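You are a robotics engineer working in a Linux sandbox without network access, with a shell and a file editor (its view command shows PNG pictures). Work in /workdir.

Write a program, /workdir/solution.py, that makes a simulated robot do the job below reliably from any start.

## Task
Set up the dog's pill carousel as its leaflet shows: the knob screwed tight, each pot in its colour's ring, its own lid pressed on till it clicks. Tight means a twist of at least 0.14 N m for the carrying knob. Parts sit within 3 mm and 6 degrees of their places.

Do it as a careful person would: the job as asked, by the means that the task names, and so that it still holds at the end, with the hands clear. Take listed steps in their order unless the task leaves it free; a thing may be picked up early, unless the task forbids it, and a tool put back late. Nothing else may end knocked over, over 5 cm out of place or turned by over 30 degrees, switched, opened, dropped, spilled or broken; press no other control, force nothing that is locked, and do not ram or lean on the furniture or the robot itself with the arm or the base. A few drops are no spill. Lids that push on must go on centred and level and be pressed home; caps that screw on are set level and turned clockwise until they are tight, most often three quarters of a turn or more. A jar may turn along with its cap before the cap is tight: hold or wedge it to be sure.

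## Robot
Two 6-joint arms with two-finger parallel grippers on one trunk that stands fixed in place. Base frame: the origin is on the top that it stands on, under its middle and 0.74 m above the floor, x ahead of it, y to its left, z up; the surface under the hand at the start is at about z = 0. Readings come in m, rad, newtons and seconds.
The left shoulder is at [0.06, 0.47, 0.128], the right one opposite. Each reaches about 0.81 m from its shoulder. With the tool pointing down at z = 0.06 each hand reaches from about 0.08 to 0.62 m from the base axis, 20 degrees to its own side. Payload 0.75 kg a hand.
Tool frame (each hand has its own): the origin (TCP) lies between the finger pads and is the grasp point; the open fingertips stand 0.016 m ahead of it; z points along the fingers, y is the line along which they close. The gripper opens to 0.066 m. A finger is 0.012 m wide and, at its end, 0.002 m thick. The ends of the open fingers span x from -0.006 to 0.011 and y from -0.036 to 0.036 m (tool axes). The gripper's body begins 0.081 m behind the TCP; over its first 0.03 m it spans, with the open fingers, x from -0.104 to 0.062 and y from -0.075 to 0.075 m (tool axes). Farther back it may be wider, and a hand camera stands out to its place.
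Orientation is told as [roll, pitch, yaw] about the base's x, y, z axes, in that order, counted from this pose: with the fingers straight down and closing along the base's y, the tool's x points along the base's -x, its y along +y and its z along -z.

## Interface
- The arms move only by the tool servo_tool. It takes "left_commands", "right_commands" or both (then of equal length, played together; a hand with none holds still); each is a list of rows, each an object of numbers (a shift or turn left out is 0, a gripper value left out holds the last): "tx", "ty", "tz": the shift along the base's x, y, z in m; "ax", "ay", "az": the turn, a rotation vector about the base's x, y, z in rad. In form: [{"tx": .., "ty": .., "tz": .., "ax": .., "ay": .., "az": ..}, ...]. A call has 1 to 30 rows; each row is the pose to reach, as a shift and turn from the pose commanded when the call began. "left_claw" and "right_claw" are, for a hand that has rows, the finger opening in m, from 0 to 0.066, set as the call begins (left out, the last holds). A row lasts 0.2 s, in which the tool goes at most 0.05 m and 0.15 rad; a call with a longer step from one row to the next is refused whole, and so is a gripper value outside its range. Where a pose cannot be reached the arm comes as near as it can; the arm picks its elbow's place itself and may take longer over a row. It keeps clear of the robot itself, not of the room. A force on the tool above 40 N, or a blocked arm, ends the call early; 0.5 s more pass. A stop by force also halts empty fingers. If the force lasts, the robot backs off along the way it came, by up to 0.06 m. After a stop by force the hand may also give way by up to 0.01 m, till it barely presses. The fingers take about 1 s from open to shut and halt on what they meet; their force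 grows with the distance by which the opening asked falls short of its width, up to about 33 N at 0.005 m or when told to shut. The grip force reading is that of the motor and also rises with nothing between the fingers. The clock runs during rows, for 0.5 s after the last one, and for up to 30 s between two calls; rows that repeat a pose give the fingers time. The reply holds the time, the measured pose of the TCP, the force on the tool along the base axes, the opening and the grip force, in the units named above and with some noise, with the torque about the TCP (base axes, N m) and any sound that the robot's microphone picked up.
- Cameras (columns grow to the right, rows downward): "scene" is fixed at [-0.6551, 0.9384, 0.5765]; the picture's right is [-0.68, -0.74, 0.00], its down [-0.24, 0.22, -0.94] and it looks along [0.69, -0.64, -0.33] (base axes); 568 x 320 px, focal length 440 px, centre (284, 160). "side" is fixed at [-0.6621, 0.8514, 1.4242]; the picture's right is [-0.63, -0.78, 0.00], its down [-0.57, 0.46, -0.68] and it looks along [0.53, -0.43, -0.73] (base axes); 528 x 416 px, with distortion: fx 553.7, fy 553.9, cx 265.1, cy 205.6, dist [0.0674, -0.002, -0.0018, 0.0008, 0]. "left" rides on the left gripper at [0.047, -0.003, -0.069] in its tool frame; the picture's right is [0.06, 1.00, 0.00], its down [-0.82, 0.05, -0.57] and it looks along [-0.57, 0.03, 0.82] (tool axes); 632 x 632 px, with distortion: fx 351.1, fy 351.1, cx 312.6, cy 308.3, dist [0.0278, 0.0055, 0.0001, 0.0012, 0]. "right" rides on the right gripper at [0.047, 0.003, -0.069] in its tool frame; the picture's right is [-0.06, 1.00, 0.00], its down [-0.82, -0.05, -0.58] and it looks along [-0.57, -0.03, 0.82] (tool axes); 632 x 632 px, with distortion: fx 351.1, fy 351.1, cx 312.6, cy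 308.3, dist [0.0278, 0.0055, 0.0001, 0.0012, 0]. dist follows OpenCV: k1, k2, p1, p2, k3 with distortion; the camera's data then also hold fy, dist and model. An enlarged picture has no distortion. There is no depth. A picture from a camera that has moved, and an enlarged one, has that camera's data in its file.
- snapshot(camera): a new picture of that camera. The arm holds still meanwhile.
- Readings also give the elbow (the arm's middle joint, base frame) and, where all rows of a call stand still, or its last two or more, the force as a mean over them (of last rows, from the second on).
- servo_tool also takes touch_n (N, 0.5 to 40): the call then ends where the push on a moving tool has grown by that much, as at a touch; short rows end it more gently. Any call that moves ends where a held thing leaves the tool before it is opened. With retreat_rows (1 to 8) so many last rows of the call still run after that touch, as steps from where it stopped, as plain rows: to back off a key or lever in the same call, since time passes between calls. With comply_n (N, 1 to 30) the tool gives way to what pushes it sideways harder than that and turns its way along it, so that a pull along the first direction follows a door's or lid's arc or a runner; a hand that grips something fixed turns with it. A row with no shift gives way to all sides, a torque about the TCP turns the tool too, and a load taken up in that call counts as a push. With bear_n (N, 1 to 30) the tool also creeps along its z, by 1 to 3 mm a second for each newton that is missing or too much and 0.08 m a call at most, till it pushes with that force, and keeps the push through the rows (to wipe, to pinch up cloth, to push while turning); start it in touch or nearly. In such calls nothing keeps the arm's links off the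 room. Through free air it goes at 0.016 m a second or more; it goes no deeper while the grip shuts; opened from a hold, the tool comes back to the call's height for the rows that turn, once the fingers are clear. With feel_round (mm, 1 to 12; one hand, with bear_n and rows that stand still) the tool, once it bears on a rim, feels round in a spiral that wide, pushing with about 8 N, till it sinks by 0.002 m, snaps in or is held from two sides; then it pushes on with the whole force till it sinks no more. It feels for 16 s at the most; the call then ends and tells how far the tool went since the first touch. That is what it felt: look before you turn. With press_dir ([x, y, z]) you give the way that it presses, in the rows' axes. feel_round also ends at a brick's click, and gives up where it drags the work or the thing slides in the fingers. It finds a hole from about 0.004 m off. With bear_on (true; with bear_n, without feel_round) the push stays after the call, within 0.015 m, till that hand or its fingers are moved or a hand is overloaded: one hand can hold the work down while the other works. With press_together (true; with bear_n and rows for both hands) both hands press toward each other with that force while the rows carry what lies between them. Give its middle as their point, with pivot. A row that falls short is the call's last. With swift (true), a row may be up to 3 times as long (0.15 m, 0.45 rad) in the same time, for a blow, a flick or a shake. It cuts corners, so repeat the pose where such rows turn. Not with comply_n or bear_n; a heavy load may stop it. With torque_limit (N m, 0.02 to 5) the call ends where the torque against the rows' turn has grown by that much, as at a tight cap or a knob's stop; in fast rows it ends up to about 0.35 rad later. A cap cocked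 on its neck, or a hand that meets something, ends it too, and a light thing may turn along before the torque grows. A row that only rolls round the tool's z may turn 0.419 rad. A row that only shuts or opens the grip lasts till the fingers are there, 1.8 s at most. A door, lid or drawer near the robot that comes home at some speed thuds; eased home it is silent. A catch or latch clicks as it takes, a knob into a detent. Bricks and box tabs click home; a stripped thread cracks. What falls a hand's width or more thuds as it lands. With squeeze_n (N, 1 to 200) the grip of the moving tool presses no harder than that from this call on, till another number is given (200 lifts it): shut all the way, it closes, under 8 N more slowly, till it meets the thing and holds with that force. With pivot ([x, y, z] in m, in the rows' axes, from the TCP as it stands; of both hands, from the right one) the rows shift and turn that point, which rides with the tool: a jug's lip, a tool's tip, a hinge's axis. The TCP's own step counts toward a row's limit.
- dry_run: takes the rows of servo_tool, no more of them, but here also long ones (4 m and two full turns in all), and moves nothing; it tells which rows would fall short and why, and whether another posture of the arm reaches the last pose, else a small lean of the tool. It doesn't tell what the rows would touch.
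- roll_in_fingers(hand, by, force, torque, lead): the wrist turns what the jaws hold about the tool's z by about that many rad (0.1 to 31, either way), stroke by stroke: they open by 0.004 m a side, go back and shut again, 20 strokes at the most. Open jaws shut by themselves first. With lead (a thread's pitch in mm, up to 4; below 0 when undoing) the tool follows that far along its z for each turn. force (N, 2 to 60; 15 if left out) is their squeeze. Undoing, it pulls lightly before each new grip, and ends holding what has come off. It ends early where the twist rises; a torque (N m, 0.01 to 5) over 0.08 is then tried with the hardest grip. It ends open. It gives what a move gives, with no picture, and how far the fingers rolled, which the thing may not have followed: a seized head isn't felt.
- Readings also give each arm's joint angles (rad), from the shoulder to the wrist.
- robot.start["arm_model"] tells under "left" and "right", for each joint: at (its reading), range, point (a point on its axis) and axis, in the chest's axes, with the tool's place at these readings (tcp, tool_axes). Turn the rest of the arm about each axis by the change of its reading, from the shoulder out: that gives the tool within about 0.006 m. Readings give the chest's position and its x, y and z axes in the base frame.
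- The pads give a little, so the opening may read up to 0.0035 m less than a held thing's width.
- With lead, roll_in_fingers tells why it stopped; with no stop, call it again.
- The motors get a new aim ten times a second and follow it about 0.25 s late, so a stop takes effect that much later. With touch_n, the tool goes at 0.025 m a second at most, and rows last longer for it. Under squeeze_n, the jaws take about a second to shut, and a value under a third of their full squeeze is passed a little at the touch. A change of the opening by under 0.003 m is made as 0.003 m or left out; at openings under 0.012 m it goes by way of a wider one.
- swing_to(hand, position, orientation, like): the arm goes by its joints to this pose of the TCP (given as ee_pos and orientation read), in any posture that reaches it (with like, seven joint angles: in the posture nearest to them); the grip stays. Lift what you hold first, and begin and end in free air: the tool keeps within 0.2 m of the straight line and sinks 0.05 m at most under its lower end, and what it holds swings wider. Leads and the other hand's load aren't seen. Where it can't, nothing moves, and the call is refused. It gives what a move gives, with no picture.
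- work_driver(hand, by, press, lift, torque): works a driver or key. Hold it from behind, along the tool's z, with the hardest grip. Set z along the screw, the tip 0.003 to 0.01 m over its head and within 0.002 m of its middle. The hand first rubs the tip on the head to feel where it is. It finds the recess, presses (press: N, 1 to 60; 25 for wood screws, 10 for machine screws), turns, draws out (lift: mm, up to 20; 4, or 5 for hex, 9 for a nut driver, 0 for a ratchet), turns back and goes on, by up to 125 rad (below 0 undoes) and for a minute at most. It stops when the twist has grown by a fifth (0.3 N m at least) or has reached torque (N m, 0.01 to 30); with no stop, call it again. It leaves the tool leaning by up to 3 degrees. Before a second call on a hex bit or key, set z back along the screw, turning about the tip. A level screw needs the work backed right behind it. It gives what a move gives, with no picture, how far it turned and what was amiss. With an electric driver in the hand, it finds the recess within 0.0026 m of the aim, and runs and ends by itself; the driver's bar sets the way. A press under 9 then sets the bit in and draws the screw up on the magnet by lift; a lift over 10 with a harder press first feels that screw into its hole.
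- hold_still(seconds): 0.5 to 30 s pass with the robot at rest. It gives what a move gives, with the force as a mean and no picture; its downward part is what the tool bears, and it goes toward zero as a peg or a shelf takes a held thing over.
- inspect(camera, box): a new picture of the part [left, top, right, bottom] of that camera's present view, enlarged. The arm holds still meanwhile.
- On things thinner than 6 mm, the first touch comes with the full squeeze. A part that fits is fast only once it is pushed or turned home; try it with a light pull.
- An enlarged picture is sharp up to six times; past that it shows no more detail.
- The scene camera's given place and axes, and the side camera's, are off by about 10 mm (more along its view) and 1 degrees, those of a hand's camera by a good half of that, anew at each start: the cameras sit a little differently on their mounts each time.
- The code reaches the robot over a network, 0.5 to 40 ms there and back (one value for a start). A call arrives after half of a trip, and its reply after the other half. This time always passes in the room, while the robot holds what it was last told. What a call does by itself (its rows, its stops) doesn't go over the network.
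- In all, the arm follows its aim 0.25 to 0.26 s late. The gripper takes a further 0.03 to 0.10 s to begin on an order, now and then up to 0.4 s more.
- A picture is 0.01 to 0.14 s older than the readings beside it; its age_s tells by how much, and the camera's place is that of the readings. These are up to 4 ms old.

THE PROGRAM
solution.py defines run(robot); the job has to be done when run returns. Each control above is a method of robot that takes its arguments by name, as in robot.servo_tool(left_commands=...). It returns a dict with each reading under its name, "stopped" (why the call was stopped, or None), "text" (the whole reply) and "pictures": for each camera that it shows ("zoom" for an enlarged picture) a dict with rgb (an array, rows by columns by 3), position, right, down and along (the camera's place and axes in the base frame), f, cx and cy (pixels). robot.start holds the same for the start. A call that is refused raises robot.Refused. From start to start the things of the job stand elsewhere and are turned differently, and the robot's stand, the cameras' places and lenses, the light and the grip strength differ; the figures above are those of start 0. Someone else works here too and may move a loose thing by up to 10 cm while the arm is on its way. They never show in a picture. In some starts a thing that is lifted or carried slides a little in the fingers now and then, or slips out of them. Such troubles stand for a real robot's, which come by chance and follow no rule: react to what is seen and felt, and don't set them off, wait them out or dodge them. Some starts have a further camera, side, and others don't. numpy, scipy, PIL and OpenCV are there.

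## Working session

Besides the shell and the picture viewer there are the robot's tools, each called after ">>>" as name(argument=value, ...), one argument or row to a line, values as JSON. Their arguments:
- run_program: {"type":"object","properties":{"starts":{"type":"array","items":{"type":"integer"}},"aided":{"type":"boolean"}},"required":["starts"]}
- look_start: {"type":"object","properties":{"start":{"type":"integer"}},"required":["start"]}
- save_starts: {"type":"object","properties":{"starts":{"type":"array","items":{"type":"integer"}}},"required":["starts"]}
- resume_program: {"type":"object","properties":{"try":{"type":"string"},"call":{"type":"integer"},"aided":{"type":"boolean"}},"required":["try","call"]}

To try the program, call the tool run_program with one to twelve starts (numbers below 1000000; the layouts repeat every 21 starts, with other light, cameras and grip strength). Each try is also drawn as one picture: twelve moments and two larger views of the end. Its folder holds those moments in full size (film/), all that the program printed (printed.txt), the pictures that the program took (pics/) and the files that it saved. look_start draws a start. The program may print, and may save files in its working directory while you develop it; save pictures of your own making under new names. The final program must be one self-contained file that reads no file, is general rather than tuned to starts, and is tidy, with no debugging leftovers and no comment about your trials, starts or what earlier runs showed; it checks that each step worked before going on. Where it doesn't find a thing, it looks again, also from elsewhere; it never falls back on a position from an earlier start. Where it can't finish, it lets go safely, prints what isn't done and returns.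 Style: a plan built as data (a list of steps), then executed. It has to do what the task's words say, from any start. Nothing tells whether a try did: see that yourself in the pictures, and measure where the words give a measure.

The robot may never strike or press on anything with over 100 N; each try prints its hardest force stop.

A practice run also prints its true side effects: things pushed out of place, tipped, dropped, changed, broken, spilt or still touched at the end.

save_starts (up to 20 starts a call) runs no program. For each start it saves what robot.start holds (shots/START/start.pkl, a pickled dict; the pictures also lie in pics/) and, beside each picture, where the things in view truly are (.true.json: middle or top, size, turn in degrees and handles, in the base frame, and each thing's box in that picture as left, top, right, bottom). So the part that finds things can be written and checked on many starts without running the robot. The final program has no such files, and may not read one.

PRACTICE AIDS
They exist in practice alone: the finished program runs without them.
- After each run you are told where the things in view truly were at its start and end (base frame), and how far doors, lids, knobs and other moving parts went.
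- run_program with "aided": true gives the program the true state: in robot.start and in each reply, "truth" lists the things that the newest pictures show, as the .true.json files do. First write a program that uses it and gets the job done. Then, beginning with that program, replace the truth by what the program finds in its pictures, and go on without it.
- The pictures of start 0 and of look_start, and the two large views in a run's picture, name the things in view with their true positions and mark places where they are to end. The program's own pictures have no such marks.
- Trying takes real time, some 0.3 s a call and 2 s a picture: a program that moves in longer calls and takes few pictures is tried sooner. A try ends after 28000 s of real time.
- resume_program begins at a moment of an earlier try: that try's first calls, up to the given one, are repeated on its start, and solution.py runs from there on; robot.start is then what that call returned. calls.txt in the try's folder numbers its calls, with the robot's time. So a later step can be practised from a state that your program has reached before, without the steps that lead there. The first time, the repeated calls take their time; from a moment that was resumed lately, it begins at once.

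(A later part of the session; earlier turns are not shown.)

```bash
cd /workdir && cat src/p7_steps* 
```

```text
# ------------------------------------------------------------------------------ the job

# How far above its place a part first meets its seat, and where it comes to rest before it is pressed or screwed.
ENTRY = {"pot": RING_TOP - BASE_TOP, "lid": LID_DEPTH, "knob": STUD_TOP - BASE_TOP}
REST = {"pot": 0.0, "lid": 0.002, "knob": 0.0073}
EASY_REACH = 0.555
PITCH = 0.00125
ROLL_LIMIT = 2.7
TIGHT = 0.14
WRIST_FRICTION = 0.08
ATTEMPTS = 5


def is_home(offset):
    return norm(offset[:2]) < 0.0022 and offset[2] < 0.0024 and norm(offset[3:5]) < 0.07


class Job(Handler):
    """The steps of the plan. Each checks its own result, raises Trouble if that is not right, and can be repeated."""

    def __init__(self, robot):
        super().__init__(robot)
        self.shaken, self.undone = True, []

    def hover_over(self, part):
        """Bring the handiest hand over a part's seat. Returns its arm."""
        move = self.best_at_seat(part, shut=True)
        if not move.arm:
            raise Trouble(f"no hand gets to the place of {part}")
        self.park(self.other(move.arm))
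        self.travel(move.arm, raised(move.put, 0.035))
        return move.arm

    def draw_base_near(self):
        """If the base stands too far off, hook the shut fingers into its nearest ring and draw it in."""
        bench = self.bench
        for _ in range(3):
            shoulder = self.nearest_first(bench.base[:3, 3])[0].shoulder
            way = (shoulder - bench.base[:3, 3]) * [1, 1, 0]
            if norm(way) < EASY_REACH:
                return
            pulls = about(2, np.array([0, -0.25, 0.25, -0.5, 0.5])) @ unit(way) * (norm(way) - EASY_REACH + 0.02)
            room = [min(distance_to(solid, bench.base[:3, 3] + pull) for solid in bench.loose()) for pull in pulls]
            pull = pulls[np.minimum(room, BASE_RADIUS + 0.02).argmax()]
            pot = min((bench.parts["pot", colour] for colour in COLOURS),
                      key=lambda part: -(bench.base @ part.seat)[:3, 3] @ pull)
            arm = self.hover_over(pot)
            self.check_base(arm.look(), 0.012)
            hook, slack = arm.tips_at((bench.base @ pot.seat)[:3, 3] + UP * 0.005), 0.012 * unit(pull)
            arm.claw(0)
            arm.settle(raised(hook, 0.015), 0.002)
            arm.slide(hook)
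            arm.slide(pose(pull + slack) @ hook, free=False)
            arm.slide(pose(pull) @ hook, free=False)
            arm.slide(raised(pose(pull) @ hook, HOVER))
            arm.claw(OPEN)
            self.find_base()
        raise Trouble("the base does not come nearer")

    def insert(self, part):
        """Fetch a part and lower it into its seat. Returns the arm, which still holds it."""
        move = self.fetch(part)
        arm, entry, rest = move.arm, ENTRY[part.kind], REST[part.kind]
        self.travel(arm, raised(move.put, entry + 0.035))
        self.line_up(arm, entry + 0.012, 0.003, search=0.012)
        arm.heard = ""
        for attempt in range(4):
            goal = self.line_up(arm, entry + 0.003, 0.0008)
            arm.slide(raised(goal, max(entry - 0.006, rest - 0.001)), 0.004, free=False)
            log('  enter', ((arm.pose - goal)[:3, 3] * 1000).round(1), arm.reply[arm.side + '_contact_force'])
            arm.sink(7)
            aside, above = norm((arm.pose - goal)[:2, 3]), (arm.pose - goal)[2, 3]
            log('  rest', ((arm.pose - goal)[:3, 3] * 1000).round(1), arm.reply[arm.side + '_contact_force'])
            if above > rest + 0.0015 and "snap" not in arm.heard and aside < 0.0015 * (1 + attempt):
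                arm.feel_in()
                log('  felt', ((arm.pose - goal)[:3, 3] * 1000).round(1), arm.reply[arm.side + '_contact_force'])
                arm.sink(7)
                aside, above = norm((arm.pose - goal)[:2, 3]), (arm.pose - goal)[2, 3]
                log('  rest', ((arm.pose - goal)[:3, 3] * 1000).round(1), arm.reply[arm.side + '_contact_force'])
            if (above < rest + 0.002 and aside < 0.005) or "snap" in arm.heard:
                return arm
            arm.slide(raised(arm.pose, entry + 0.01 - above))
        raise Trouble(f"{part} does not go in")

    def line_up(self, arm, height, within, search=0.004):
        """Bring the held part that high over its seat, by eye. Returns the tool pose that seats it."""
        view = arm.look()
        self.check_load(arm, view)
        self.check_base(view, search)
        goal = self.aligned(arm, self.bench.base @ arm.load.seat)
        arm.settle(raised(goal, height), within, 5)
        log('  over', ((arm.pose - goal)[:3, 3] * 1000).round(1))
        if arm.miss(raised(goal, height)) > within + 0.004:
            raise Trouble(f"{arm.load} does not get over its place")
        return goal

    def release(self, arm):
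        arm.load.seated = True
        self.let_go(arm)
        self.bench.move_base(self.bench.base)

    def offset(self, view, part):
        """How a seated pot or lid lies against its place, along and about its axes; None if the picture does not tell."""
        self.check_base(view, 0.008, [part])
        seat, others = self.bench.base @ part.seat, self.bench.solids([part])
        fit = view.fit(part.solids(), part.pose, [0.001, 0.001, 0.002, 0.03, 0.03, 1e-4], 0.003, others)
        if fit.support < 0.6:
            askew = max((view.fit(part.solids(), raised(part.pose, lift), [0.004] * 3 + [0.15, 0.15, 1e-4], 0.008, others)
                         for lift in (0, 0.005, 0.011)), key=lambda option: option.support)
            log('  askew?', round(fit.support, 2), round(askew.support, 2), (untwist(inv(seat) @ askew.pose) * 1000).round(1))
            fit = askew if askew.support > max(fit.support + 0.25, 0.5) else fit
        log('  seat', part, round(fit.support, 2), fit.count, (untwist(inv(seat) @ fit.pose) * 1000).round(1), part.looks_right(view, fit.pose))
        if fit.support > 0.25 and (part.kind == "pot" or part.clicked or part.looks_right(view, fit.pose)):
            return untwist(inv(seat) @ fit.pose)
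        return None

    def examine(self, arm, part):
        """A seated part's offset, as seen from where the hand is, or else from other sides."""
        for view in chain([arm.look()], self.views_of(part.middle, 0.2, 3)):
            offset = self.offset(view, part)
            if offset is not None:
                return offset
        part.lose()
        raise Trouble(f"{part} is not in its place")

    def unseat(self, part, offset):
        """Note that a part has to be taken up again from where it has stuck."""
        part.seated, part.pose = False, self.bench.base @ part.seat @ twist(offset)
        raise Trouble(f"{part} sits askew")

    # ---- the knob

    def fit_knob(self, knob):
        if not knob.seated:
            arm = self.insert(knob)
            knob.lift = REST["knob"]
            self.stroke(arm, knob, WRIST_FRICTION)
            self.release(arm)
        self.tighten(knob)

    @staticmethod
    def screw(arm, knob, pace, count, **options):
        """Roll the wrist clockwise in so many rows, following the thread down. Tells whether it was stopped."""
        before = arm.command[5]
        rolls = np.unique(np.minimum(before + pace * np.arange(1, count + 1), ROLL_LIMIT))
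        rows = np.tile(arm.command, (len(rolls), 1))
        rows[:, 5] = rolls
        sinking = pose(np.outer(before - rolls, UP * PITCH / (2 * np.pi)))
        stopped = arm.servo(arm.inverse(sinking @ arm.forward(rows)), **options)
        knob.lift -= (arm.command[5] - before) * PITCH / (2 * np.pi)
        log('  turn', arm.q[5].round(2), arm.reply[arm.side + '_contact_force'], arm.reply[arm.side + '_moment'], 'lift', round(knob.lift * 1000, 1))
        if stopped and "torque" not in stopped:
            raise Trouble(f"the {arm.side} arm was stopped: {stopped}")
        return bool(stopped)

    def stroke(self, arm, knob, friction):
        """Turn the held knob to the end of the wrist's range; tells whether it got tight before that.

        Where the twist rises, it goes on in small steps. The knob is tight when the twist is well above
        what is asked, or stays above that for so long that the base must be turning along.
        """
        while arm.command[5] < ROLL_LIMIT - 0.01:
            if self.screw(arm, knob, 0.14 if knob.lift > 0.002 else 0.06, MOST_ROWS, torque_limit=0.2):
                twists = []
                while arm.command[5] < ROLL_LIMIT - 0.01 and (len(twists) < 6 or np.median(twists[-5:]) > TIGHT):
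                    self.screw(arm, knob, 0.008, 2)
                    twists.append(arm.torque - friction)
                    if twists[-1] > 2.5 * TIGHT or len(twists) > 45:
                        return True
        return False

    def tighten(self, knob):
        """Turn the knob down its thread, stroke by stroke."""
        arm, frictions = self.nearest_first(knob.middle)[0], [WRIST_FRICTION]

        def grip():
            q = arm.inverse(knob.pose @ grip_on("knob", 0))
            return arm.forward(np.r_[q[:5], -ROLL_LIMIT])

        def measure():
            view = arm.look()
            self.check_base(view, 0.008, [knob])
            fit = view.fit(knob.solids(), knob.pose, [0.0003, 0.0003, 0.002, 0.003, 0.003, 1e-4], 0.003)
            log('  knob', round(fit.support, 2), fit.count, 'lift', round(knob.lift * 1000, 1), (untwist(inv(self.bench.base @ knob.seat) @ fit.pose) * 1000).round(1))
            if fit.support > 0.25:
                knob.lift = max((inv(self.bench.base @ knob.seat) @ fit.pose)[2, 3], 0)
            self.bench.move_base(self.bench.base)

        self.park(self.other(arm))
        arm.claw(0.05)
        self.travel(arm, raised(grip(), 0.03))
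        measure()
        for _ in range(14):
            arm.follow(arm.inverse(grip()), 0.045)
            frictions.append(abs(arm.torque))
            measure()
            arm.settle(grip(), 0.001, 3)
            if not arm.grip(HOLDS["knob"][1]):
                knob.lose()
                raise Trouble("the knob is not on its stud")
            tight = self.stroke(arm, knob, max(np.median(frictions), WRIST_FRICTION))
            arm.relax()
            arm.claw(0.05)
            self.bench.move_base(self.bench.base)
            if tight:
                arm.slide(raised(arm.pose, 0.03))
                measure()
                if knob.lift > 0.0025:
                    raise Trouble("the knob jams above its seat")
                knob.lift = 0.0
                return
        raise Trouble("the knob does not get tight")

    # ---- pots and lids

    def seat_pot(self, pot):
        if pot.seated:
            arm = self.hover_over(pot)
        else:
            arm = self.insert(pot)
            self.release(arm)
        offset = self.examine(arm, pot)
        if not is_home(offset):
            self.unseat(pot, offset)

    def close_lid(self, lid):
        if lid.seated:
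            arm = self.hover_over(lid)
        else:
            arm = self.insert(lid)
            self.release(arm)
            lid.clicked = "snap" in arm.heard
        offset = self.examine(arm, lid)
        if not (lid.clicked and is_home(offset)) and (lid.clicked or offset[2] < 0.006):
            offset = self.examine(self.push_on(lid, offset), lid)
        if not lid.clicked and offset[2] > 0.004:
            self.unseat(lid, offset)
        if not (lid.clicked and is_home(offset)):
            raise Trouble(f"{lid} is not home")

    def push_on(self, lid, offset):
        """Press on a lid with the shut fingertips, at its high side if it is tilted, until it clicks. Returns the arm."""
        arm = self.hover_over(lid)
        self.check_base(arm.look(), 0.008, [lid])
        side = np.clip(0.12 * np.array([-offset[4], offset[3]]), -0.01, 0.01)
        goal = arm.tips_at(placed(self.bench.base @ lid.seat @ twist(offset), np.array([[*side, HEIGHT["lid"]]]))[0])
        arm.claw(0)
        arm.settle(raised(goal, 0.008), 0.0015, 3)
        arm.heard = ""
        arm.slide(raised(goal, -0.001), 0.004, free=False)
        with suppress(Trouble):
            for force in (6, 10, 14) if lid.clicked else (8, 14, 20, 25, 29, 33, 36):
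                arm.press(force)
                log('  press', force, ((arm.pose - goal)[:3, 3] * 1000).round(1), arm.reply[arm.side + '_contact_force'], arm.reply[arm.side + '_moment'])
                if "snap" in arm.heard or (goal - arm.pose)[2, 3] > 0.008 + max(offset[2], 0):
                    break
        arm.relax()
        lid.clicked |= "snap" in arm.heard
        arm.slide(raised(arm.pose, HOVER))
        arm.claw(OPEN)
        return arm

    # ---- running the plan

    @staticmethod
    def back_off(arm):
        """Take an arm in hand and lift it clear. It keeps what it carries, and lets go of anything else."""
        arm.adrift = True
        arm.anchor()
        if arm.load and not arm.holding:
            arm.load.pose = arm.pose @ arm.in_hand
            arm.load.lose()
            arm.load = None
        if not arm.load and arm.opening < arm.width - 0.008:
            arm.claw(min(arm.width + 0.008, OPEN))
        if arm.pose[2, 3] < 0.12:
            arm.slide(raised(arm.pose, 0.04))
        if not arm.load:
            arm.claw(OPEN)

    def put_aside(self, arm):
        """Put what the hand holds on open table, by touch."""
        part = arm.load
        goals = [*self.stands(part, [arm]), *(self.beds(part, arm) if part.kind == "knob" else [])]
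        puts = np.vstack([goal @ SPINS for goal in goals]) @ inv(arm.in_hand)
        costs = self.put_cost(arm, puts, part, arm.span, False)
        self.travel(arm, raised(puts[np.lexsort((puts[:, 2, 2], costs))[0]], 0.02))
        arm.lower_to_touch()
        self.let_go(arm)
        part.pose = resting(part.kind, part.pose)

    def recover(self):
        """Lift the hands clear, make sure of the base, and put down what is still held."""
        for arm in self.arms:
            self.back_off(arm)
        if all(arm.calibrated for arm in self.arms):
            with suppress(Trouble):
                self.find_base()
        for arm in self.arms:
            if arm.load:
                self.put_aside(arm)

    def stand_back(self):
        for arm in self.arms:
            self.park(arm)

    def round_order(self):
        """The colours in turn round the base, ending at the handiest ring, since the last one has the least room."""
        if "survey the table" in self.undone:
            return COLOURS
        finished = copy(self)
        finished.bench = deepcopy(self.bench)
        for part in finished.bench.parts.values():
            part.seated = True
        first = 1 + np.argmin([finished.best_at_seat(finished.bench.parts["lid", colour]).cost for colour in COLOURS])
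        return COLOURS[first:] + COLOURS[:first]

    def perform(self, step):
        """Do a step, recovering and trying again after whatever goes wrong; tells whether it got done."""
        for _ in range(ATTEMPTS):
            try:
                log('STEP', step.name, _dump(self, step.name))
                if self.shaken:
                    self.recover()
                self.shaken = True
                step.action(self, *(self.bench.parts[key] for key in step.parts))
                self.shaken = False
                return True
            except Exception as trouble:
                print(f"{step.name}: {trouble}")
                log('TROUBLE', step.name, str(trouble)[:150], max(arm.reply['clock'] for arm in self.arms), '' if isinstance(trouble, Trouble) else __import__('traceback').format_exc())
        return False

    def execute(self, plan):
        for step in plan:
            if step.needs in self.undone or not self.perform(step):
                self.undone.append(step.name)


Step = namedtuple("Step", "name action parts needs", defaults=((), None))
OPENING_STEPS = [
    Step("calibrate the arms", Job.calibrate_arms),
    Step("survey the table", Job.survey, (), "calibrate the arms"),
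    Step("have the base within reach", Job.draw_base_near, (), "survey the table"),
    Step("screw the knob tight", Job.fit_knob, [("knob", "grey")], "survey the table"),
]


def closing_steps(colours):
    return [
        *(Step(f"seat the {c} pot", Job.seat_pot, [("pot", c)], "survey the table") for c in colours),
        *(Step(f"press the {c} lid on", Job.close_lid, [("lid", c)], f"seat the {c} pot") for c in colours),
        *(Step(f"check the {c} pot and lid", Job.close_lid, [("lid", c)], f"press the {c} lid on") for c in colours),
        Step("take the hands clear", Job.stand_back),
    ]


def run(robot):
    job = Job(robot)
    job.execute(OPENING_STEPS)
    job.execute(closing_steps(job.round_order()))
    print("Not done: " + "; ".join(job.undone) if job.undone else "The pill carousel is set up.")
    log('END', job.undone)
```

```bash
cd /workdir && cat src/p2_vision* 
```

```text
# ------------------------------------------------------------------------------ seeing

Fit = namedtuple("Fit", "pose information support count")


class View:
    """A hand camera's picture, sorted by colour, with the pose from which it was taken."""

    def __init__(self, picture):
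        self.focal = np.array([picture["f"], picture.get("fy", picture["f"])], float)
        self.centre = np.array([picture["cx"], picture["cy"]], float)
        self.distortion = np.array(picture.get("dist", np.zeros(5)), float)
        self.image = cv2.GaussianBlur(picture["rgb"].astype(np.float32) / 255, (0, 0), 0.7)
        self.size = np.array(self.image.shape[1::-1])
        self.pose = camera_pose(picture)
        self.fingers = self.explained = np.zeros(self.image.shape[:2], np.uint8)
        hue, saturation, value = cv2.split(cv2.cvtColor(self.image, cv2.COLOR_RGB2HSV))
        masks = {colour: tint(colour, hue, saturation, value) > LOOKS[colour][2] for colour in COLOURS}
        masks["table"] = (hue > 12) & (hue < 38) & (saturation > 0.3) & ~masks["orange"]
        masks["white"] = (saturation < 0.25) & (value > 0.3)
        masks["grey"] = (saturation < 0.3) & (value > 0.06)
        self.value = value
        self.masks = {name: mask.astype(np.uint8) for name, mask in masks.items()}

    def distort(self, local):
        """Pixels of points that are given in the camera's own frame."""
        depth = np.maximum(local[..., 2], 1e-3)
        x, y = np.clip(local[..., 0] / depth, -9, 9), np.clip(local[..., 1] / depth, -9, 9)
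        k1, k2, p1, p2, k3 = self.distortion
        r2 = np.minimum(x * x + y * y, 3)
        gain = 1 + r2 * (k1 + r2 * (k2 + r2 * k3))
        bent = np.stack([x * gain + 2 * p1 * x * y + p2 * (r2 + 2 * x * x),
                         y * gain + p1 * (r2 + 2 * y * y) + 2 * p2 * x * y], -1)
        return bent * self.focal + self.centre

    def local(self, points):
        return (points - self.pose[:3, 3]) @ self.pose[:3, :3]

    def pixels(self, points):
        return self.distort(self.local(points))

    def on_plane(self, pixels, height):
        """Where the rays through the pixels meet the level plane at that height."""
        matrix = np.array([[self.focal[0], 0, self.centre[0]], [0, self.focal[1], self.centre[1]], [0, 0, 1]])
        flat = cv2.undistortPoints(np.reshape(pixels, (-1, 1, 2)).astype(float), matrix, self.distortion)[:, 0]
        rays = np.c_[flat, np.ones(len(flat))] @ self.pose[:3, :3].T
        return self.pose[:3, 3] + rays * ((height - self.pose[2, 3]) / np.minimum(rays[:, 2:], -1e-3))

    @staticmethod
    def sample(image, pixels, outside=0):
        pixels = np.asarray(pixels, np.float32)
        flat = pixels if pixels.ndim == 3 else pixels[None]
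        smooth = cv2.INTER_NEAREST if image.dtype == np.uint8 else cv2.INTER_LINEAR
        values = cv2.remap(image, flat, None, smooth, borderMode=cv2.BORDER_CONSTANT, borderValue=(outside,) * 3)
        return values if pixels.ndim == 3 else values[0]

    def shows(self, points):
        """Which points are within the picture and not behind a finger."""
        return self.sample(self.fingers, self.pixels(points), outside=1) == 0

    def shadow(self, clouds, margin=0):
        """A mask of the convex hulls of these clouds of points."""
        mask = np.zeros(self.image.shape[:2], np.uint8)
        for cloud in clouds:
            local = self.local(cloud)
            local = local[local[:, 2] > 0.004]
            if len(local) > 2:
                cv2.fillConvexPoly(mask, cv2.convexHull(self.distort(local).round().astype(np.int32)), 1)
        return cv2.dilate(mask, round_kernel(margin)) if margin else mask

    def silhouette(self, solids, margin=0):
        return self.shadow([placed(s.pose, rim_points(s.profile, 32)) for s in solids], margin)

    def outline(self, solid):
        """Points along a solid's outline, with their outward normals in the picture."""
        points = placed(solid.pose, rim_points(solid.profile, 120))
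        local = self.local(points)
        ahead = local[:, 2] > 0.01
        if ahead.sum() < 30:
            return np.zeros((0, 3)), np.zeros((0, 2))
        points, flat = points[ahead], local[ahead, :2] / local[ahead, 2:] * self.focal
        hull = cv2.convexHull(flat.astype(np.float32), returnPoints=False)[:, 0]
        hull = np.r_[hull, hull[0]]
        length = np.r_[0, np.cumsum(norm(np.diff(flat[hull], axis=0), axis=1))]
        count = int(np.clip(length[-1] / 3, 24, 600))
        along = (np.arange(count) + 0.5) * length[-1] / count
        k = np.searchsorted(length, along) - 1
        share = ((along - length[k]) / (length[k + 1] - length[k]))[:, None]
        first, second = points[hull[k]], points[hull[k + 1]]
        tangent = self.pixels(second) - self.pixels(first)
        normal = np.c_[tangent[:, 1], -tangent[:, 0]] / np.maximum(norm(tangent, axis=1), 1e-9)[:, None]
        return first * (1 - share) + second * share, normal

    def edges(self, pixels, normals, colour, reach):
        """Along each normal, the nearest edge that has this colour on its inner side only."""
        steps = np.arange(-reach - 4, reach + 4.01, 0.5)
        lines = pixels[:, None] + normals[:, None] * steps[None, :, None]
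        shade = self.sample(self.image, lines)
        slope = np.pad(norm(shade[:, 2:] - shade[:, :-2], axis=2), ((0, 0), (1, 1)))
        hidden = self.sample(self.fingers, lines, outside=1)
        i = np.arange(8, len(steps) - 8)
        good = slope[:, i] >= np.maximum.reduce([slope[:, i + k] for k in range(-4, 5)])
        good &= (slope[:, i] > 0.025) & (hidden[:, i - 4] + hidden[:, i + 6] == 0)
        if colour in COLOURS:
            strength = tint(colour, *cv2.split(cv2.cvtColor(shade, cv2.COLOR_RGB2HSV)))
            inner = np.maximum(strength[:, i - 3], strength[:, i - 5])
            outer = np.minimum(strength[:, i + 4], strength[:, i + 7])
            least = LOOKS[colour][2]
            good &= (inner > np.maximum(0.6 * least, outer + 0.08)) & ((outer < least) | (reach < 4))
        else:
            inner = self.sample(self.masks[colour], lines)
            outer = self.sample(self.masks["table"], lines) if colour == "white" else 1 - inner
            differs = outer[:, i + 4] + outer[:, i + 6] == 2
            if colour == "grey":
                differs |= shade[:, i + 4, 1] > 1.3 * shade[:, i - 4, 1]
            good &= (inner[:, i - 3] + inner[:, i - 5] > 0) & differs
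        rows = np.arange(len(pixels))
        best = np.where(good, np.abs(steps[i]), np.inf).argmin(1)
        before, peak, after = (slope[rows, i[best] + k] for k in (-1, 0, 1))
        offset = steps[i[best]] + 0.25 * (before - after) / np.minimum(before - 2 * peak + after, -1e-9)
        return pixels + normals * offset[:, None], good[rows, best]

    def match(self, solids, others, reach):
        """Pair the visible outline points of the solids with edges.

        Returns the points, their normals, the edges, how many pixels off they may be, each one's share
        in the verdict (a long outline does not outvote the short ones), and how many points were visible.
        """
        pairs, count, votes = [(np.zeros((0, 3)), np.zeros((0, 2)), np.zeros((0, 2)), np.zeros(0), np.zeros(0))], 0, 1e-9
        for solid in solids:
            points, normals = self.outline(solid)
            if not len(points):
                continue
            pixels = self.pixels(points)
            seen = self.sample(self.fingers, pixels + 3 * normals, outside=1) == 0
            behind = points + (points - self.pose[:3, 3]) * 2
            for other in solids + others:
                if other is not solid and other.profile != DISC:
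                    alike = other.colour == solid.colour
                    seen &= ~hides(other, self.pose[:3, 3], behind if alike else points)
            if seen.any():
                rough = 0.0007 if solid.profile == FLUTED_HEAD else 0.00025
                leeway = max(1, rough * self.focal[0] / norm(points.mean(0) - self.pose[:3, 3]))
                edge, found = self.edges(pixels[seen], normals[seen], solid.colour, round(reach + leeway - 1))
                vote = min(1, 50 / seen.sum())
                pairs.append((points[seen][found], normals[seen][found], edge[found],
                              np.full(found.sum(), leeway), np.full(found.sum(), vote)))
                count, votes = count + seen.sum(), votes + vote * seen.sum()
        points, normals, edges, leeway, shares = (np.concatenate(column) for column in zip(*pairs))
        return points, normals, edges, leeway, shares / votes, count

    def fit(self, solids, guess, doubt, search, others=()):
        """Move a body (solids in its own frame) from the guess until its outline lies on the picture's edges.

        doubt holds the guess's standard deviations along and about the body's axes, search is how far
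        away (m) edges are first looked for, and others are known solids that may hide the body.
        """
        where, weight = guess, np.asarray(doubt, float) ** -2
        first = np.clip(search * self.focal[0] / norm(self.local(guess[:3, 3])), 2, 60)
        reaches = [first] + [r for r in (40, 27, 18, 12, 8, 5, 3) if r <= first] + [2, 2]
        for reach in reaches:
            points, normals, edges, leeway, shares, count = self.match(shifted(where, solids), list(others), reach)
            if len(points) < 6:
                return Fit(guess, np.zeros((6, 6)), 0.0, count)
            points, scale = placed(inv(where), points), np.maximum(leeway / 2, reach / 4)
            for _ in range(5):
                local = self.local(placed(where, points))
                miss = ((self.distort(local) - edges) * normals).sum(1)
                pull = normals * self.focal
                pull = np.c_[pull, -(pull * local[:, :2]).sum(1) / local[:, 2]] / local[:, 2:]
                pull = pull @ self.pose[:3, :3].T @ where[:3, :3]
                jacobian = np.c_[pull, np.cross(points, pull)]
                weighted = jacobian.T / (4 * (scale ** 2 + miss ** 2))
                information = weighted @ jacobian
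                slope = weighted @ miss + weight * untwist(inv(guess) @ where)
                where = where @ twist(-np.linalg.solve(information + np.diag(weight), slope))
        return Fit(where, information, shares[np.abs(miss) < leeway].sum(), count)

    def brightness(self, where, height, radius):
        """Brightness at the visible points of a circle round a body's axis."""
        points = placed(where, rim_points([(height, radius)], 36))
        return self.sample(self.value, self.pixels(points))[self.shows(points)]

    def blobs(self, colour, ignore):
        """Filled outlines of the patches of a colour, leaving out what lies in the mask."""
        mask = cv2.morphologyEx(self.masks[colour] & (1 - (ignore | self.fingers)), cv2.MORPH_OPEN, round_kernel(1))
        mask = cv2.morphologyEx(mask, cv2.MORPH_CLOSE, round_kernel(2))
        for contour in cv2.findContours(mask, cv2.RETR_EXTERNAL, cv2.CHAIN_APPROX_SIMPLE)[0]:
            if cv2.contourArea(contour) > 100:
                yield cv2.drawContours(np.zeros_like(mask), [contour], 0, 1, -1)

    def search_base(self):
        """The level pose at which the pattern of seven coloured rings best matches the picture."""
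        cell, pad = 0.004, 16
        xs, ys = np.arange(-0.1, 0.7, cell), np.arange(-0.5, 0.5, cell)
        pixels = self.pixels(np.stack(np.meshgrid(xs, ys, [(BASE_TOP + RING_TOP) / 2]), -1)[:, :, 0])
        spot, disc = (round_kernel(round(r / cell)).astype(np.float32) for r in (0.024, BASE_RADIUS))
        band = round_kernel(round(0.14 / cell)).astype(np.float32) - np.pad(disc, round(0.14 / cell) - len(disc) // 2)

        def share(name, kernel):
            return cv2.filter2D(self.sample(self.masks[name], pixels).astype(np.float32), -1, kernel / kernel.sum())

        maps = {colour: np.pad(np.minimum(share(colour, spot), 0.45), pad) for colour in COLOURS}
        on_table = np.minimum(share("table", band) / 0.3, 1) * (share("table", disc) < 0.25)
        best = (-1, None)
        for yaw in np.arange(0, 2 * np.pi, 0.07):
            score = 0
            for colour, found in maps.items():
                j, i = pad + np.round(about(2, yaw) @ ring_pose(colour)[:3, 3] / cell).astype(int)[:2]
                score = score + found[i:i + len(ys), j:j + len(xs)]
            score = score * on_table
            i, j = np.unravel_index(score.argmax(), score.shape)
            if score[i, j] > best[0]:
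                best = (score[i, j], pose([xs[j], ys[i], 0], about(2, yaw)))
        return best[1] if best[0] > 0.8 else None


def tint(colour, hue, saturation, value):
    """How strongly pixels show a colour, allowing for the way in which overexposure shifts and bleaches it."""
    glare = np.clip((value - 0.92) / 0.06, 0, 1)
    low, high = (usual + glare * (bright - usual) for usual, bright in zip(*LOOKS[colour][:2]))
    return (saturation + glare * np.minimum(saturation, 0.15)) * ((hue - low) % 360 < high - low) * (value > 0.06)


def round_kernel(radius):
    return cv2.getStructuringElement(cv2.MORPH_ELLIPSE, (2 * radius + 1, 2 * radius + 1))


def camera_pose(picture):
    axes = np.c_[picture["right"], picture["down"], picture["along"]]
    return pose(picture["position"], Rotation.from_matrix(axes).as_matrix())
```

```bash
cd /workdir && cat src/p4_bench* src/p5_job*
```

```text
# ------------------------------------------------------------------------------ the bench

LID_DEPTH = 0.009
MAP_CELL = 0.01
MAP_X, MAP_Y = np.arange(0.0, 0.9, MAP_CELL), np.arange(-0.9, 0.9, MAP_CELL)


@dataclass(eq=False)
class Part:
    kind: str
    colour: str
    pose: np.ndarray = None
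    seated: bool = False
    clicked: bool = False
    lift: float = 0.0  # how far a seated part still is above its place
    last_seen: np.ndarray = None
    tried: list = field(default_factory=list)  # tool poses that have been used on it

    def __str__(self):
        return "the knob" if self.kind == "knob" else f"the {self.colour} {self.kind}"

    @property
    def seat(self):
        """Where it belongs, in the base's frame."""
        if self.kind == "knob":
            return pose(UP * BASE_TOP)
        return raised(ring_pose(self.colour), BASE_TOP + (HEIGHT["pot"] - LID_DEPTH) * (self.kind == "lid"))

    @property
    def middle(self):
        return self.pose[:3, 3] + self.pose[:3, 2] * HEIGHT[self.kind] / 2

    def lose(self):
        if self.pose is not None:
            self.last_seen = self.middle
        self.pose, self.seated = None, False

    def solids(self, where=np.eye(4)):
        return part_solids(self.kind, self.colour, where)

    def looks_right(self, view, where):
        """Its own colour has to prevail, and the end that faces the camera has to be open or shut as it should."""
        if self.kind == "knob":
            return True
        patch = view.silhouette(self.solids(where)) > 0
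        if max(COLOURS, key=lambda colour: view.masks[colour][patch].sum()) != self.colour:
            return False
        facing = unit(view.pose[:3, 3] - where[:3, 3]) @ where[:3, 2]
        inside, rim = (view.brightness(where, HEIGHT[self.kind] * (facing > 0), radius) for radius in (0.009, 0.0165))
        if min(len(inside), len(rim)) < 20 or abs(facing) < 0.3:
            return False
        return (np.median(inside) < 0.7 * np.percentile(rim, 75)) == ((self.kind == "pot") == (facing > 0))


def centred(kind, middle, axes):
    return pose(middle - axes[:, 2] * HEIGHT[kind] / 2, axes)


def lying(kind, middle, yaw):
    """The pose of a part on its side on the table, with its axis heading that way and its own x axis up."""
    droop = 0.04 if kind == "knob" else 0
    axes = about(2, yaw) @ about(1, droop) @ np.array([[0, 0, 1], [0, -1, 0], [1, 0, 0]])
    return centred(kind, middle * [1, 1, 0] + UP * (RADIUS[kind] - droop * HEIGHT[kind] / 2), axes)


def resting(kind, where):
    """The nearest pose in which a part stands or lies on the table."""
    middle = where[:3, 3] + where[:3, 2] * HEIGHT[kind] / 2
    if abs(where[2, 2]) < 0.7:
        return lying(kind, middle, heading(where[:3, 2]))
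    axes = swing(where[:3, 2], UP * np.sign(where[2, 2])) @ where[:3, :3]
    return centred(kind, middle * [1, 1, 0] + UP * HEIGHT[kind] / 2, axes)


def on_table(kind, where):
    rest = resting(kind, where)
    return abs(where[2, 3] - rest[2, 3]) < 0.006 and where[:3, 2] @ rest[:3, 2] > 0.99


def doubt_of(kind, where, spread):
    """How a loose part that is about in this pose may differ from it, along and about its own axes."""
    if not on_table(kind, where):
        return [spread, spread, spread, 25 * spread, 25 * spread, 1e-4]
    if abs(where[2, 2]) > 0.7:
        return [spread, spread, 0.0007, 0.004, 0.004, 1e-4]
    return [0.0007, spread, spread, 25 * spread, 0.004, 1e-4]


class Bench:
    """What is known about the table: the base, the parts, the robot's own fixtures and the backdrop."""

    def __init__(self, shoulders):
        self.base = None
        self.parts = {(kind, colour): Part(kind, colour) for kind in ("pot", "lid") for colour in COLOURS}
        self.parts["knob", "grey"] = Part("knob", "grey")
        self.fixtures = [Solid(pose(), [(0, 0.048), (0.05, 0.048)], None),
                         Solid(pose(rotation=about(1, -0.27)), [(0, 0.036), (0.7, 0.036)], None)]
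        for shoulder in shoulders:
            foot = pose(shoulder * [1, 1, 0])
            self.fixtures += [Solid(foot, [(0, 0.105), (0.02, 0.105)], None), Solid(foot, [(0, 0.065), (0.16, 0.065)], None)]
        self.bare = np.zeros((len(MAP_Y), len(MAP_X)), np.uint8)
        self.backdrop = np.full(len(MAP_Y), 0.4)

    def move_base(self, where):
        self.base = where
        for part in self.parts.values():
            if part.seated:
                part.pose = where @ raised(part.seat, part.lift)

    def loose(self, without=()):
        parts = [part for part in self.parts.values() if part.pose is not None and not part.seated]
        return [solid for part in parts if part not in without for solid in part.solids(part.pose)]

    def carousel(self, without=()):
        """The base with all that is seated on it, in its own frame."""
        parts = [part for part in self.parts.values() if part.seated and part not in without]
        return base_solids() + [solid for part in parts for solid in part.solids(raised(part.seat, part.lift))]

    def solids(self, without=()):
        return self.loose(without) + (shifted(self.base, self.carousel(without)) if self.base is not None else [])

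    def patches(self, view, part):
        """Patches of the part's colour that belong neither to the robot or the carousel, nor to a part just made out."""
        carousel = self.carousel()[0 if part.kind == "knob" else 1:]
        known = view.silhouette(shifted(self.base, carousel), 2) | view.silhouette(self.fixtures, 4)
        return view.blobs(part.colour, view.explained | known)

    def usual_poses(self, view, part):
        """Poses on the table that would explain a patch: the knob on its side, the other parts upright."""
        for blob in self.patches(view, part):
            around = (cv2.dilate(blob, round_kernel(9)) > cv2.dilate(blob, round_kernel(3))) & (view.fingers == 0)
            if view.masks["table"][around].sum() < 0.3 * around.sum():
                continue
            if part.kind == "knob":
                spots = view.on_plane(np.argwhere(blob)[::3, ::-1], RADIUS["knob"] - 0.0013)
                spread, axes = np.linalg.eigh(np.cov(spots[:, :2].T))
                if 0.012 < spread[1] ** 0.5 < 0.045 and spread[0] ** 0.5 < 0.02:
                    yield from (lying("knob", spots.mean(0), heading(way * axes[:, 1])) for way in (1, -1))
                continue
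            depth = cv2.distanceTransform(blob, cv2.DIST_L2, 5)
            for _ in range(2):
                _, radius, _, centre = cv2.minMaxLoc(depth)
                spot = view.on_plane(centre, HEIGHT[part.kind] / 2)[0]
                if 0.008 < radius * view.local(spot)[2] / view.focal[0] < 0.03:
                    yield pose(spot * [1, 1, 0])
                cv2.circle(depth, centre, round(1.5 * radius), 0, -1)

    def fallen_poses(self, view, part):
        """Poses that would explain a patch if the part has fallen: any way up, on the table or on the carousel."""
        kind, half = part.kind, HEIGHT[part.kind] / 2
        for blob in self.patches(view, part):
            centre = np.argwhere(blob).mean(0)[::-1]
            spot = view.on_plane(centre, half)[0]
            if not 0.015 < blob.sum() ** 0.5 * view.local(spot)[2] / view.focal[0] < 0.09:
                continue
            over_base = norm((spot - self.base[:3, 3])[:2]) < BASE_RADIUS + 0.04
            for floor in (0, BASE_TOP, RING_TOP, BASE_TOP + HEIGHT["pot"]) if over_base else (0,):
                upright, lower = (view.on_plane(centre, floor + height)[0] for height in (half, RADIUS[kind]))
                yield from (centred(kind, upright, axes) for axes in (np.eye(3), FINGERS_DOWN))
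                yield from (raised(lying(kind, lower, yaw), floor) for yaw in YAWS[::3])

    def spot(self, view, part, fallen=False):
        """The best fit of a loose part in this picture, or None; a pot and its lid compete for the same patches."""
        rivals = [rival for rival in self.parts.values() if rival.colour == part.colour and not rival.seated]
        others = self.solids(rivals)

        def fits(rival):
            guesses = [*self.usual_poses(view, rival), *(self.fallen_poses(view, rival) if fallen else [])]
            found = [view.fit(rival.solids(), guess, doubt_of(rival.kind, guess, 0.01), 0.008, others)
                     for guess in guesses if norm(view.local(guess[:3, 3])) < 0.6]
            return [fit for fit in found if fit.support > 0.5 and fit.count > 25 and rival.looks_right(view, fit.pose)]

        own = fits(part)
        for other in [fit for rival in rivals if own and rival is not part for fit in fits(rival)]:
            own = [fit for fit in own if fit.support > other.support or norm((fit.pose - other.pose)[:2, 3]) > 0.025]
        return max(own, key=lambda fit: fit.support, default=None)

    def map_table(self, view):
        """Note where bare table is seen. The backdrop (leaflet, wall) begins where it ends, row by row."""
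        cells = np.stack(np.meshgrid(MAP_X, MAP_Y, [0.0]), -1)[:, :, 0]
        clear = cv2.morphologyEx(view.masks["table"], cv2.MORPH_OPEN, round_kernel(4))
        self.bare |= view.sample(clear, view.pixels(cells)) & (norm(cells - view.pose[:3, 3], axis=2) < 0.7)
        self.bare |= distance_to(Solid(self.base, DISC, None), cells) < 0.02
        hidden = cv2.morphologyEx(1 - self.bare, cv2.MORPH_OPEN, round_kernel(4)) & (MAP_X > 0.4)
        self.backdrop = np.where(hidden.any(1), MAP_X[hidden.argmax(1)], MAP_X[-1])

    def clearance(self, tools, points, without=()):
        """For each tool pose, the least distance of these points of the hand from anything on the table."""
        points = placed(tools, points)
        gap = np.full(points.shape[:-1], 1.0)
        low, high = points.reshape(-1, 3).min(0) - 0.17, points.reshape(-1, 3).max(0) + 0.17
        for solid in self.solids(without) + self.fixtures:
            if (solid.pose[:2, 3] > low[:2]).all() and (solid.pose[:2, 3] < high[:2]).all():
                gap = np.minimum(gap, distance_to(solid, points))
        nearest = np.min([np.roll(self.backdrop, k) for k in range(-2, 3)], 0)
        limit = np.minimum(np.interp(points[..., 1], MAP_Y, nearest) + 0.35 * points[..., 2], max(nearest.max(), 0.6))
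        return np.minimum(gap, limit - points[..., 0]).min(-1)

    def free_spots(self, part, shoulders, radius):
        """Places near the part where that radius of table is open, well within reach from these shoulders."""
        spots = np.stack(np.meshgrid(np.arange(0.08, 0.5, 0.03), np.arange(-0.6, 0.6, 0.03), [0.0]), -1).reshape(-1, 3)
        reach = norm((spots[:, None] - shoulders)[..., :2], axis=2)
        room = self.clearance(pose(spots), np.array([UP * 0.01]), [part]) - radius
        cost = (norm(spots - part.middle, axis=1) + 10 * np.maximum(0.05 - room, 0)
                + 10 * np.maximum(np.abs(reach - 0.41) - 0.11, 0).max(1))
        cost[room < 0.012] = np.inf
        chosen = []
        while len(chosen) < 6 and np.isfinite(cost.min()):
            chosen.append(spots[cost.argmin()])
            cost[norm(spots - chosen[-1], axis=1) < 0.05] = np.inf
        return np.reshape(chosen, (-1, 3))
# ------------------------------------------------------------------------------ getting about

BASE_DOUBT = [0.02] * 3 + [0.1] * 3
DRAWN_IN = [-0.16, 1.7, 0, 1.6]
# Where a hand looks from to cover its side of the table: azimuth and radius from the shoulder, height, lean.
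SWEEP = np.array([(-0.3, 0.2, 0.27, 0.3), (0.35, 0.3, 0.3, 0.1), (0.95, 0.36, 0.28, 0.1),
                  (0.8, 0.22, 0.27, 0.3), (1.6, 0.24, 0.27, 0.3)])


class Robot:
    """Both arms at the bench: moving clear of things, and looking for them."""

    def __init__(self, robot):
        self.arms = [Arm(robot, side) for side in ("left", "right")]
        self.bench = Bench([arm.shoulder for arm in self.arms])
        self.dice = np.random.default_rng(0)

    def other(self, arm):
        return self.arms[arm is self.arms[0]]

    def nearest_first(self, point):
        return sorted(self.arms, key=lambda arm: norm(point - arm.shoulder))

    def gap(self, arm, tools, points, part):
        """For each tool pose, how far these points of the hand stay from everything but the table and the part."""
        return np.minimum(self.bench.clearance(tools, points, [part]), arm.guard_gap(tools, points))

    def room(self, arm, tools):
        """Clearance of the hand and its load from things and from the layer over the table, at each tool pose."""
        points = [BODY_POINTS, both_fingers(arm.width)]
        if arm.load:
            points += [placed(arm.in_hand, rim_points(profile, 10)) for profile in SHAPES[arm.load.kind]]
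        points = np.vstack(points)
        return np.minimum(self.gap(arm, tools, points, arm.load), lowest(tools, points) - 0.02)

    def routes(self, arm, ends):
        """Joint paths between two tool poses: ever higher arcs, then drawn in, then by way of some third posture."""
        first, last = arm.inverse(ends)

        def tops(heights):
            return np.clip(arm.inverse(np.array(list(map(raised, ends, heights)))), JOINT_LOW, JOINT_HIGH)

        for height in (0, 0.08, 0.11, 0.14, 0.18, 0.23):
            yield np.array([first, *tops(np.maximum(height - ends[:, 2, 3], 0)), last])
        up, down = tops(np.maximum(0.15 - ends[:, 2, 3], 0))
        yield np.array([first, up, np.r_[up[0], DRAWN_IN, up[5]], np.r_[down[0], DRAWN_IN, down[5]], down, last])
        for _ in range(80):
            up, down = tops(self.dice.uniform(0, 0.1, 2))
            via = up + (down - up) * self.dice.random(6) + self.dice.normal(0, 0.15, 6)
            yield np.array([first, up, np.clip(via, JOINT_LOW, JOINT_HIGH), down, last])

    def travel(self, arm, goal):
        """Take the hand to a pose, by the first route that keeps clear of everything."""
        ends = np.array([arm.pose, goal])
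        at_ends = self.room(arm, ends)
        best = (-np.inf, None)
        for k, route in enumerate(self.routes(arm, ends)):
            path = arm.spaced(route, 0.015)
            tools = arm.forward(path)
            away = norm((tools[:, None] - ends)[..., :2, 3], axis=2)
            spare = (self.room(arm, tools) - np.minimum((at_ends - 0.002 + 0.3 * away).min(1), 0.025)).min()
            best = max(best, (spare, path), key=lambda option: option[0])
            if spare >= 0:
                break
        if k > 5: log('  route', k, round(best[0], 4), at_ends.round(3), arm.inverse(ends).round(2).tolist())
        if best[0] < -0.012:
            raise Trouble(f"the {arm.side} arm has no clear way")
        arm.follow(best[1][1:])

    def park(self, arm):
        """Lift the hand and swing it aside, out of the other arm's way."""
        goal = pose(arm.shoulder * [1, 1, 0] + [0.25, 0, 0.24], hand_axes(0, 0))
        if arm.miss(goal) > 0.04:
            self.travel(arm, goal)

    def viewpoints(self, arm, target, distances, leans):
        """Clear tool poses within reach, from which the target shows between the fingers."""
        ray = arm.camera[:3, :3] @ unit([0, -0.3, 1])
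        yaw, lean, distance = (grid.ravel() for grid in np.meshgrid(YAWS[::2], leans, distances))
        axes = hand_axes(yaw, lean)
        tools = pose(target - (axes @ (arm.camera[:3, 3] + distance[:, None] * ray)[..., None])[..., 0], axes)
        tools = tools[arm.reaches(tools) & ((axes @ ray)[:, 2] < -0.6) & (tools[:, 2, 3] > 0.09)]
        return tools[self.room(arm, tools) > 0.025] if len(tools) else tools

    def sweep(self, arm, stray=0):
        """Pictures from high up that cover the arm's side of the table."""
        self.park(self.other(arm))
        for azimuth, radius, height, lean in SWEEP + stray * self.dice.uniform(-1, 1, SWEEP.shape) * [0.3, 0.03, 0.02, 0.2]:
            axes = about(2, azimuth * arm.inward)
            self.travel(arm, pose(arm.shoulder * [1, 1, 0] + axes @ [radius, 0, height], axes @ hand_axes(0, lean)))
            yield arm.look()

    def views_of(self, point, distance, count):
        """Pictures of a place on the table from several sides, the handiest first."""
        arm = self.nearest_first(point)[0]
        self.park(self.other(arm))
        tools = self.viewpoints(arm, point * [1, 1, 0], [distance], (0.6, 0.4, 0.2, 0, -0.2))
        for _ in range(count):
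            if len(tools):
                chosen = tools[norm(arm.inverse(tools) - arm.q, axis=1).argmin()]
                tools = tools[tools[:, :3, 1] @ chosen[:3, 1] < 0.3]
                self.travel(arm, chosen)
                yield arm.look()

    def search(self, point):
        """Pictures for finding a lost thing: of the place where it was, then of the whole table."""
        if point is not None:
            yield from self.views_of(point, 0.3, 3)
        for arm in self.arms if point is None else self.nearest_first(point):
            yield from self.sweep(arm, stray=1)

    def find(self, part):
        """Look for a part; near where it was last seen, it may have fallen."""
        for view in self.search(part.last_seen):
            fit = self.bench.spot(view, part, fallen=part.last_seen is not None)
            if fit:
                part.pose = fit.pose
                log('  found', part, part.middle.round(3), part.pose[:3, 2].round(2), round(fit.support, 2))
                return
        raise Trouble(f"{part} is not to be seen")

    def spot_base(self, view):
        """Fit the base wherever it shows in the picture."""
        guess = view.search_base()
        fit = None if guess is None else view.fit(self.bench.carousel(), guess, BASE_DOUBT, 0.02)
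        return fit if fit and fit.support > 0.35 and fit.count > 150 else None

    def find_base(self):
        for view in self.search(self.bench.base[:3, 3]):
            fit = self.spot_base(view)
            if fit:
                self.bench.move_base(level(fit.pose))
                log('  found base', fit.pose[:3, 3].round(3), round(fit.support, 2))
                return
        raise Trouble("the base is not to be seen")

    def calibrate(self, arm):
        """Look at the base from many postures, and solve for the arm's errors. Returns the base's pose."""
        self.park(self.other(arm))
        sightings = []

        def note(view):
            fit = self.spot_base(view)
            if fit:
                sightings.append(sighting(view, fit))
                arm.errors, base, misfit = solve_errors(arm, sightings)
                self.bench.move_base(base)
                self.bench.map_table(view)
                log('calib', arm.side, round(fit.support, 2), round(misfit, 2), base[:2, 3].round(4), arm.q.round(2))
            return fit

        for _ in range(16):
            if not sightings:
                if not (note(arm.look()) or any(map(note, self.sweep(arm))) or any(map(note, self.sweep(arm, stray=1)))):
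                    raise Trouble("the base is not to be seen")
            tools = self.viewpoints(arm, self.bench.base[:3, 3], (0.19, 0.25, 0.33), np.arange(-0.6, 0.9, 0.2))
            joints = arm.inverse(tools) * [1, 1, 1, 1, 1, 0.4]
            used = np.array([q for q, _, _ in sightings]) * [1, 1, 1, 1, 1, 0.4]
            self.travel(arm, tools[norm(joints[:, None] - used, axis=2).min(1).argmax()])
            if not note(arm.look()):
                any(map(note, self.sweep(arm)))
            if len(sightings) >= 9:
                arm.calibrated = True
                return self.bench.base
        raise Trouble(f"the {arm.side} arm could not be calibrated")

    def agree(self, bases):
        """No arm can tell the offset of its own waist; choose both so that they see the base at one place."""
        def turned(offsets):
            return [pose(arm.shoulder, about(2, offset)) @ pose(-arm.shoulder) @ bases[arm]
                    for arm, offset in zip(self.arms, offsets)]

        def misfit(offsets):
            left, right = turned(offsets)
            return np.r_[untwist(inv(left) @ right)[[0, 1, 5]] / [0.001, 0.001, 0.004], offsets / ERROR_DOUBT[0]]

        best = least_squares(misfit, np.zeros(2))
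        log('agree', best.x, best.cost)
        if best.cost > 15:
            return False
        for arm, offset in zip(self.arms, best.x):
            arm.errors[0] += offset
        self.bench.move_base(turned(best.x)[1])
        return True

    def calibrate_arms(self):
        """Calibrate each arm, and once more if they disagree, as they do when the base is moved in between."""
        bases = {}
        for arm in self.arms * 2:
            bases[arm] = self.calibrate(arm)
            if len(bases) == 2 and self.agree(bases):
                return

    def survey(self):
        """Look the table over, and note where it is bare and where the loose parts are."""
        self.bench.bare[:] = 0
        best = {}
        for arm in self.arms[::-1]:
            for view in self.sweep(arm):
                self.bench.map_table(view)
                for key, part in self.bench.parts.items():
                    fit = None if part.seated else self.bench.spot(view, part)
                    if fit and fit.support * fit.count ** 0.25 > best.get(key, 0):
                        best[key], part.pose = fit.support * fit.count ** 0.25, fit.pose
        for part in self.bench.parts.values():
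            if part.pose is None:
                with suppress(Trouble):
                    self.find(part)
        log(self.bench.base[:3, 3].round(4), [(str(p), None if p.pose is None else p.middle.round(3).tolist()) for p in self.bench.parts.values()])
```

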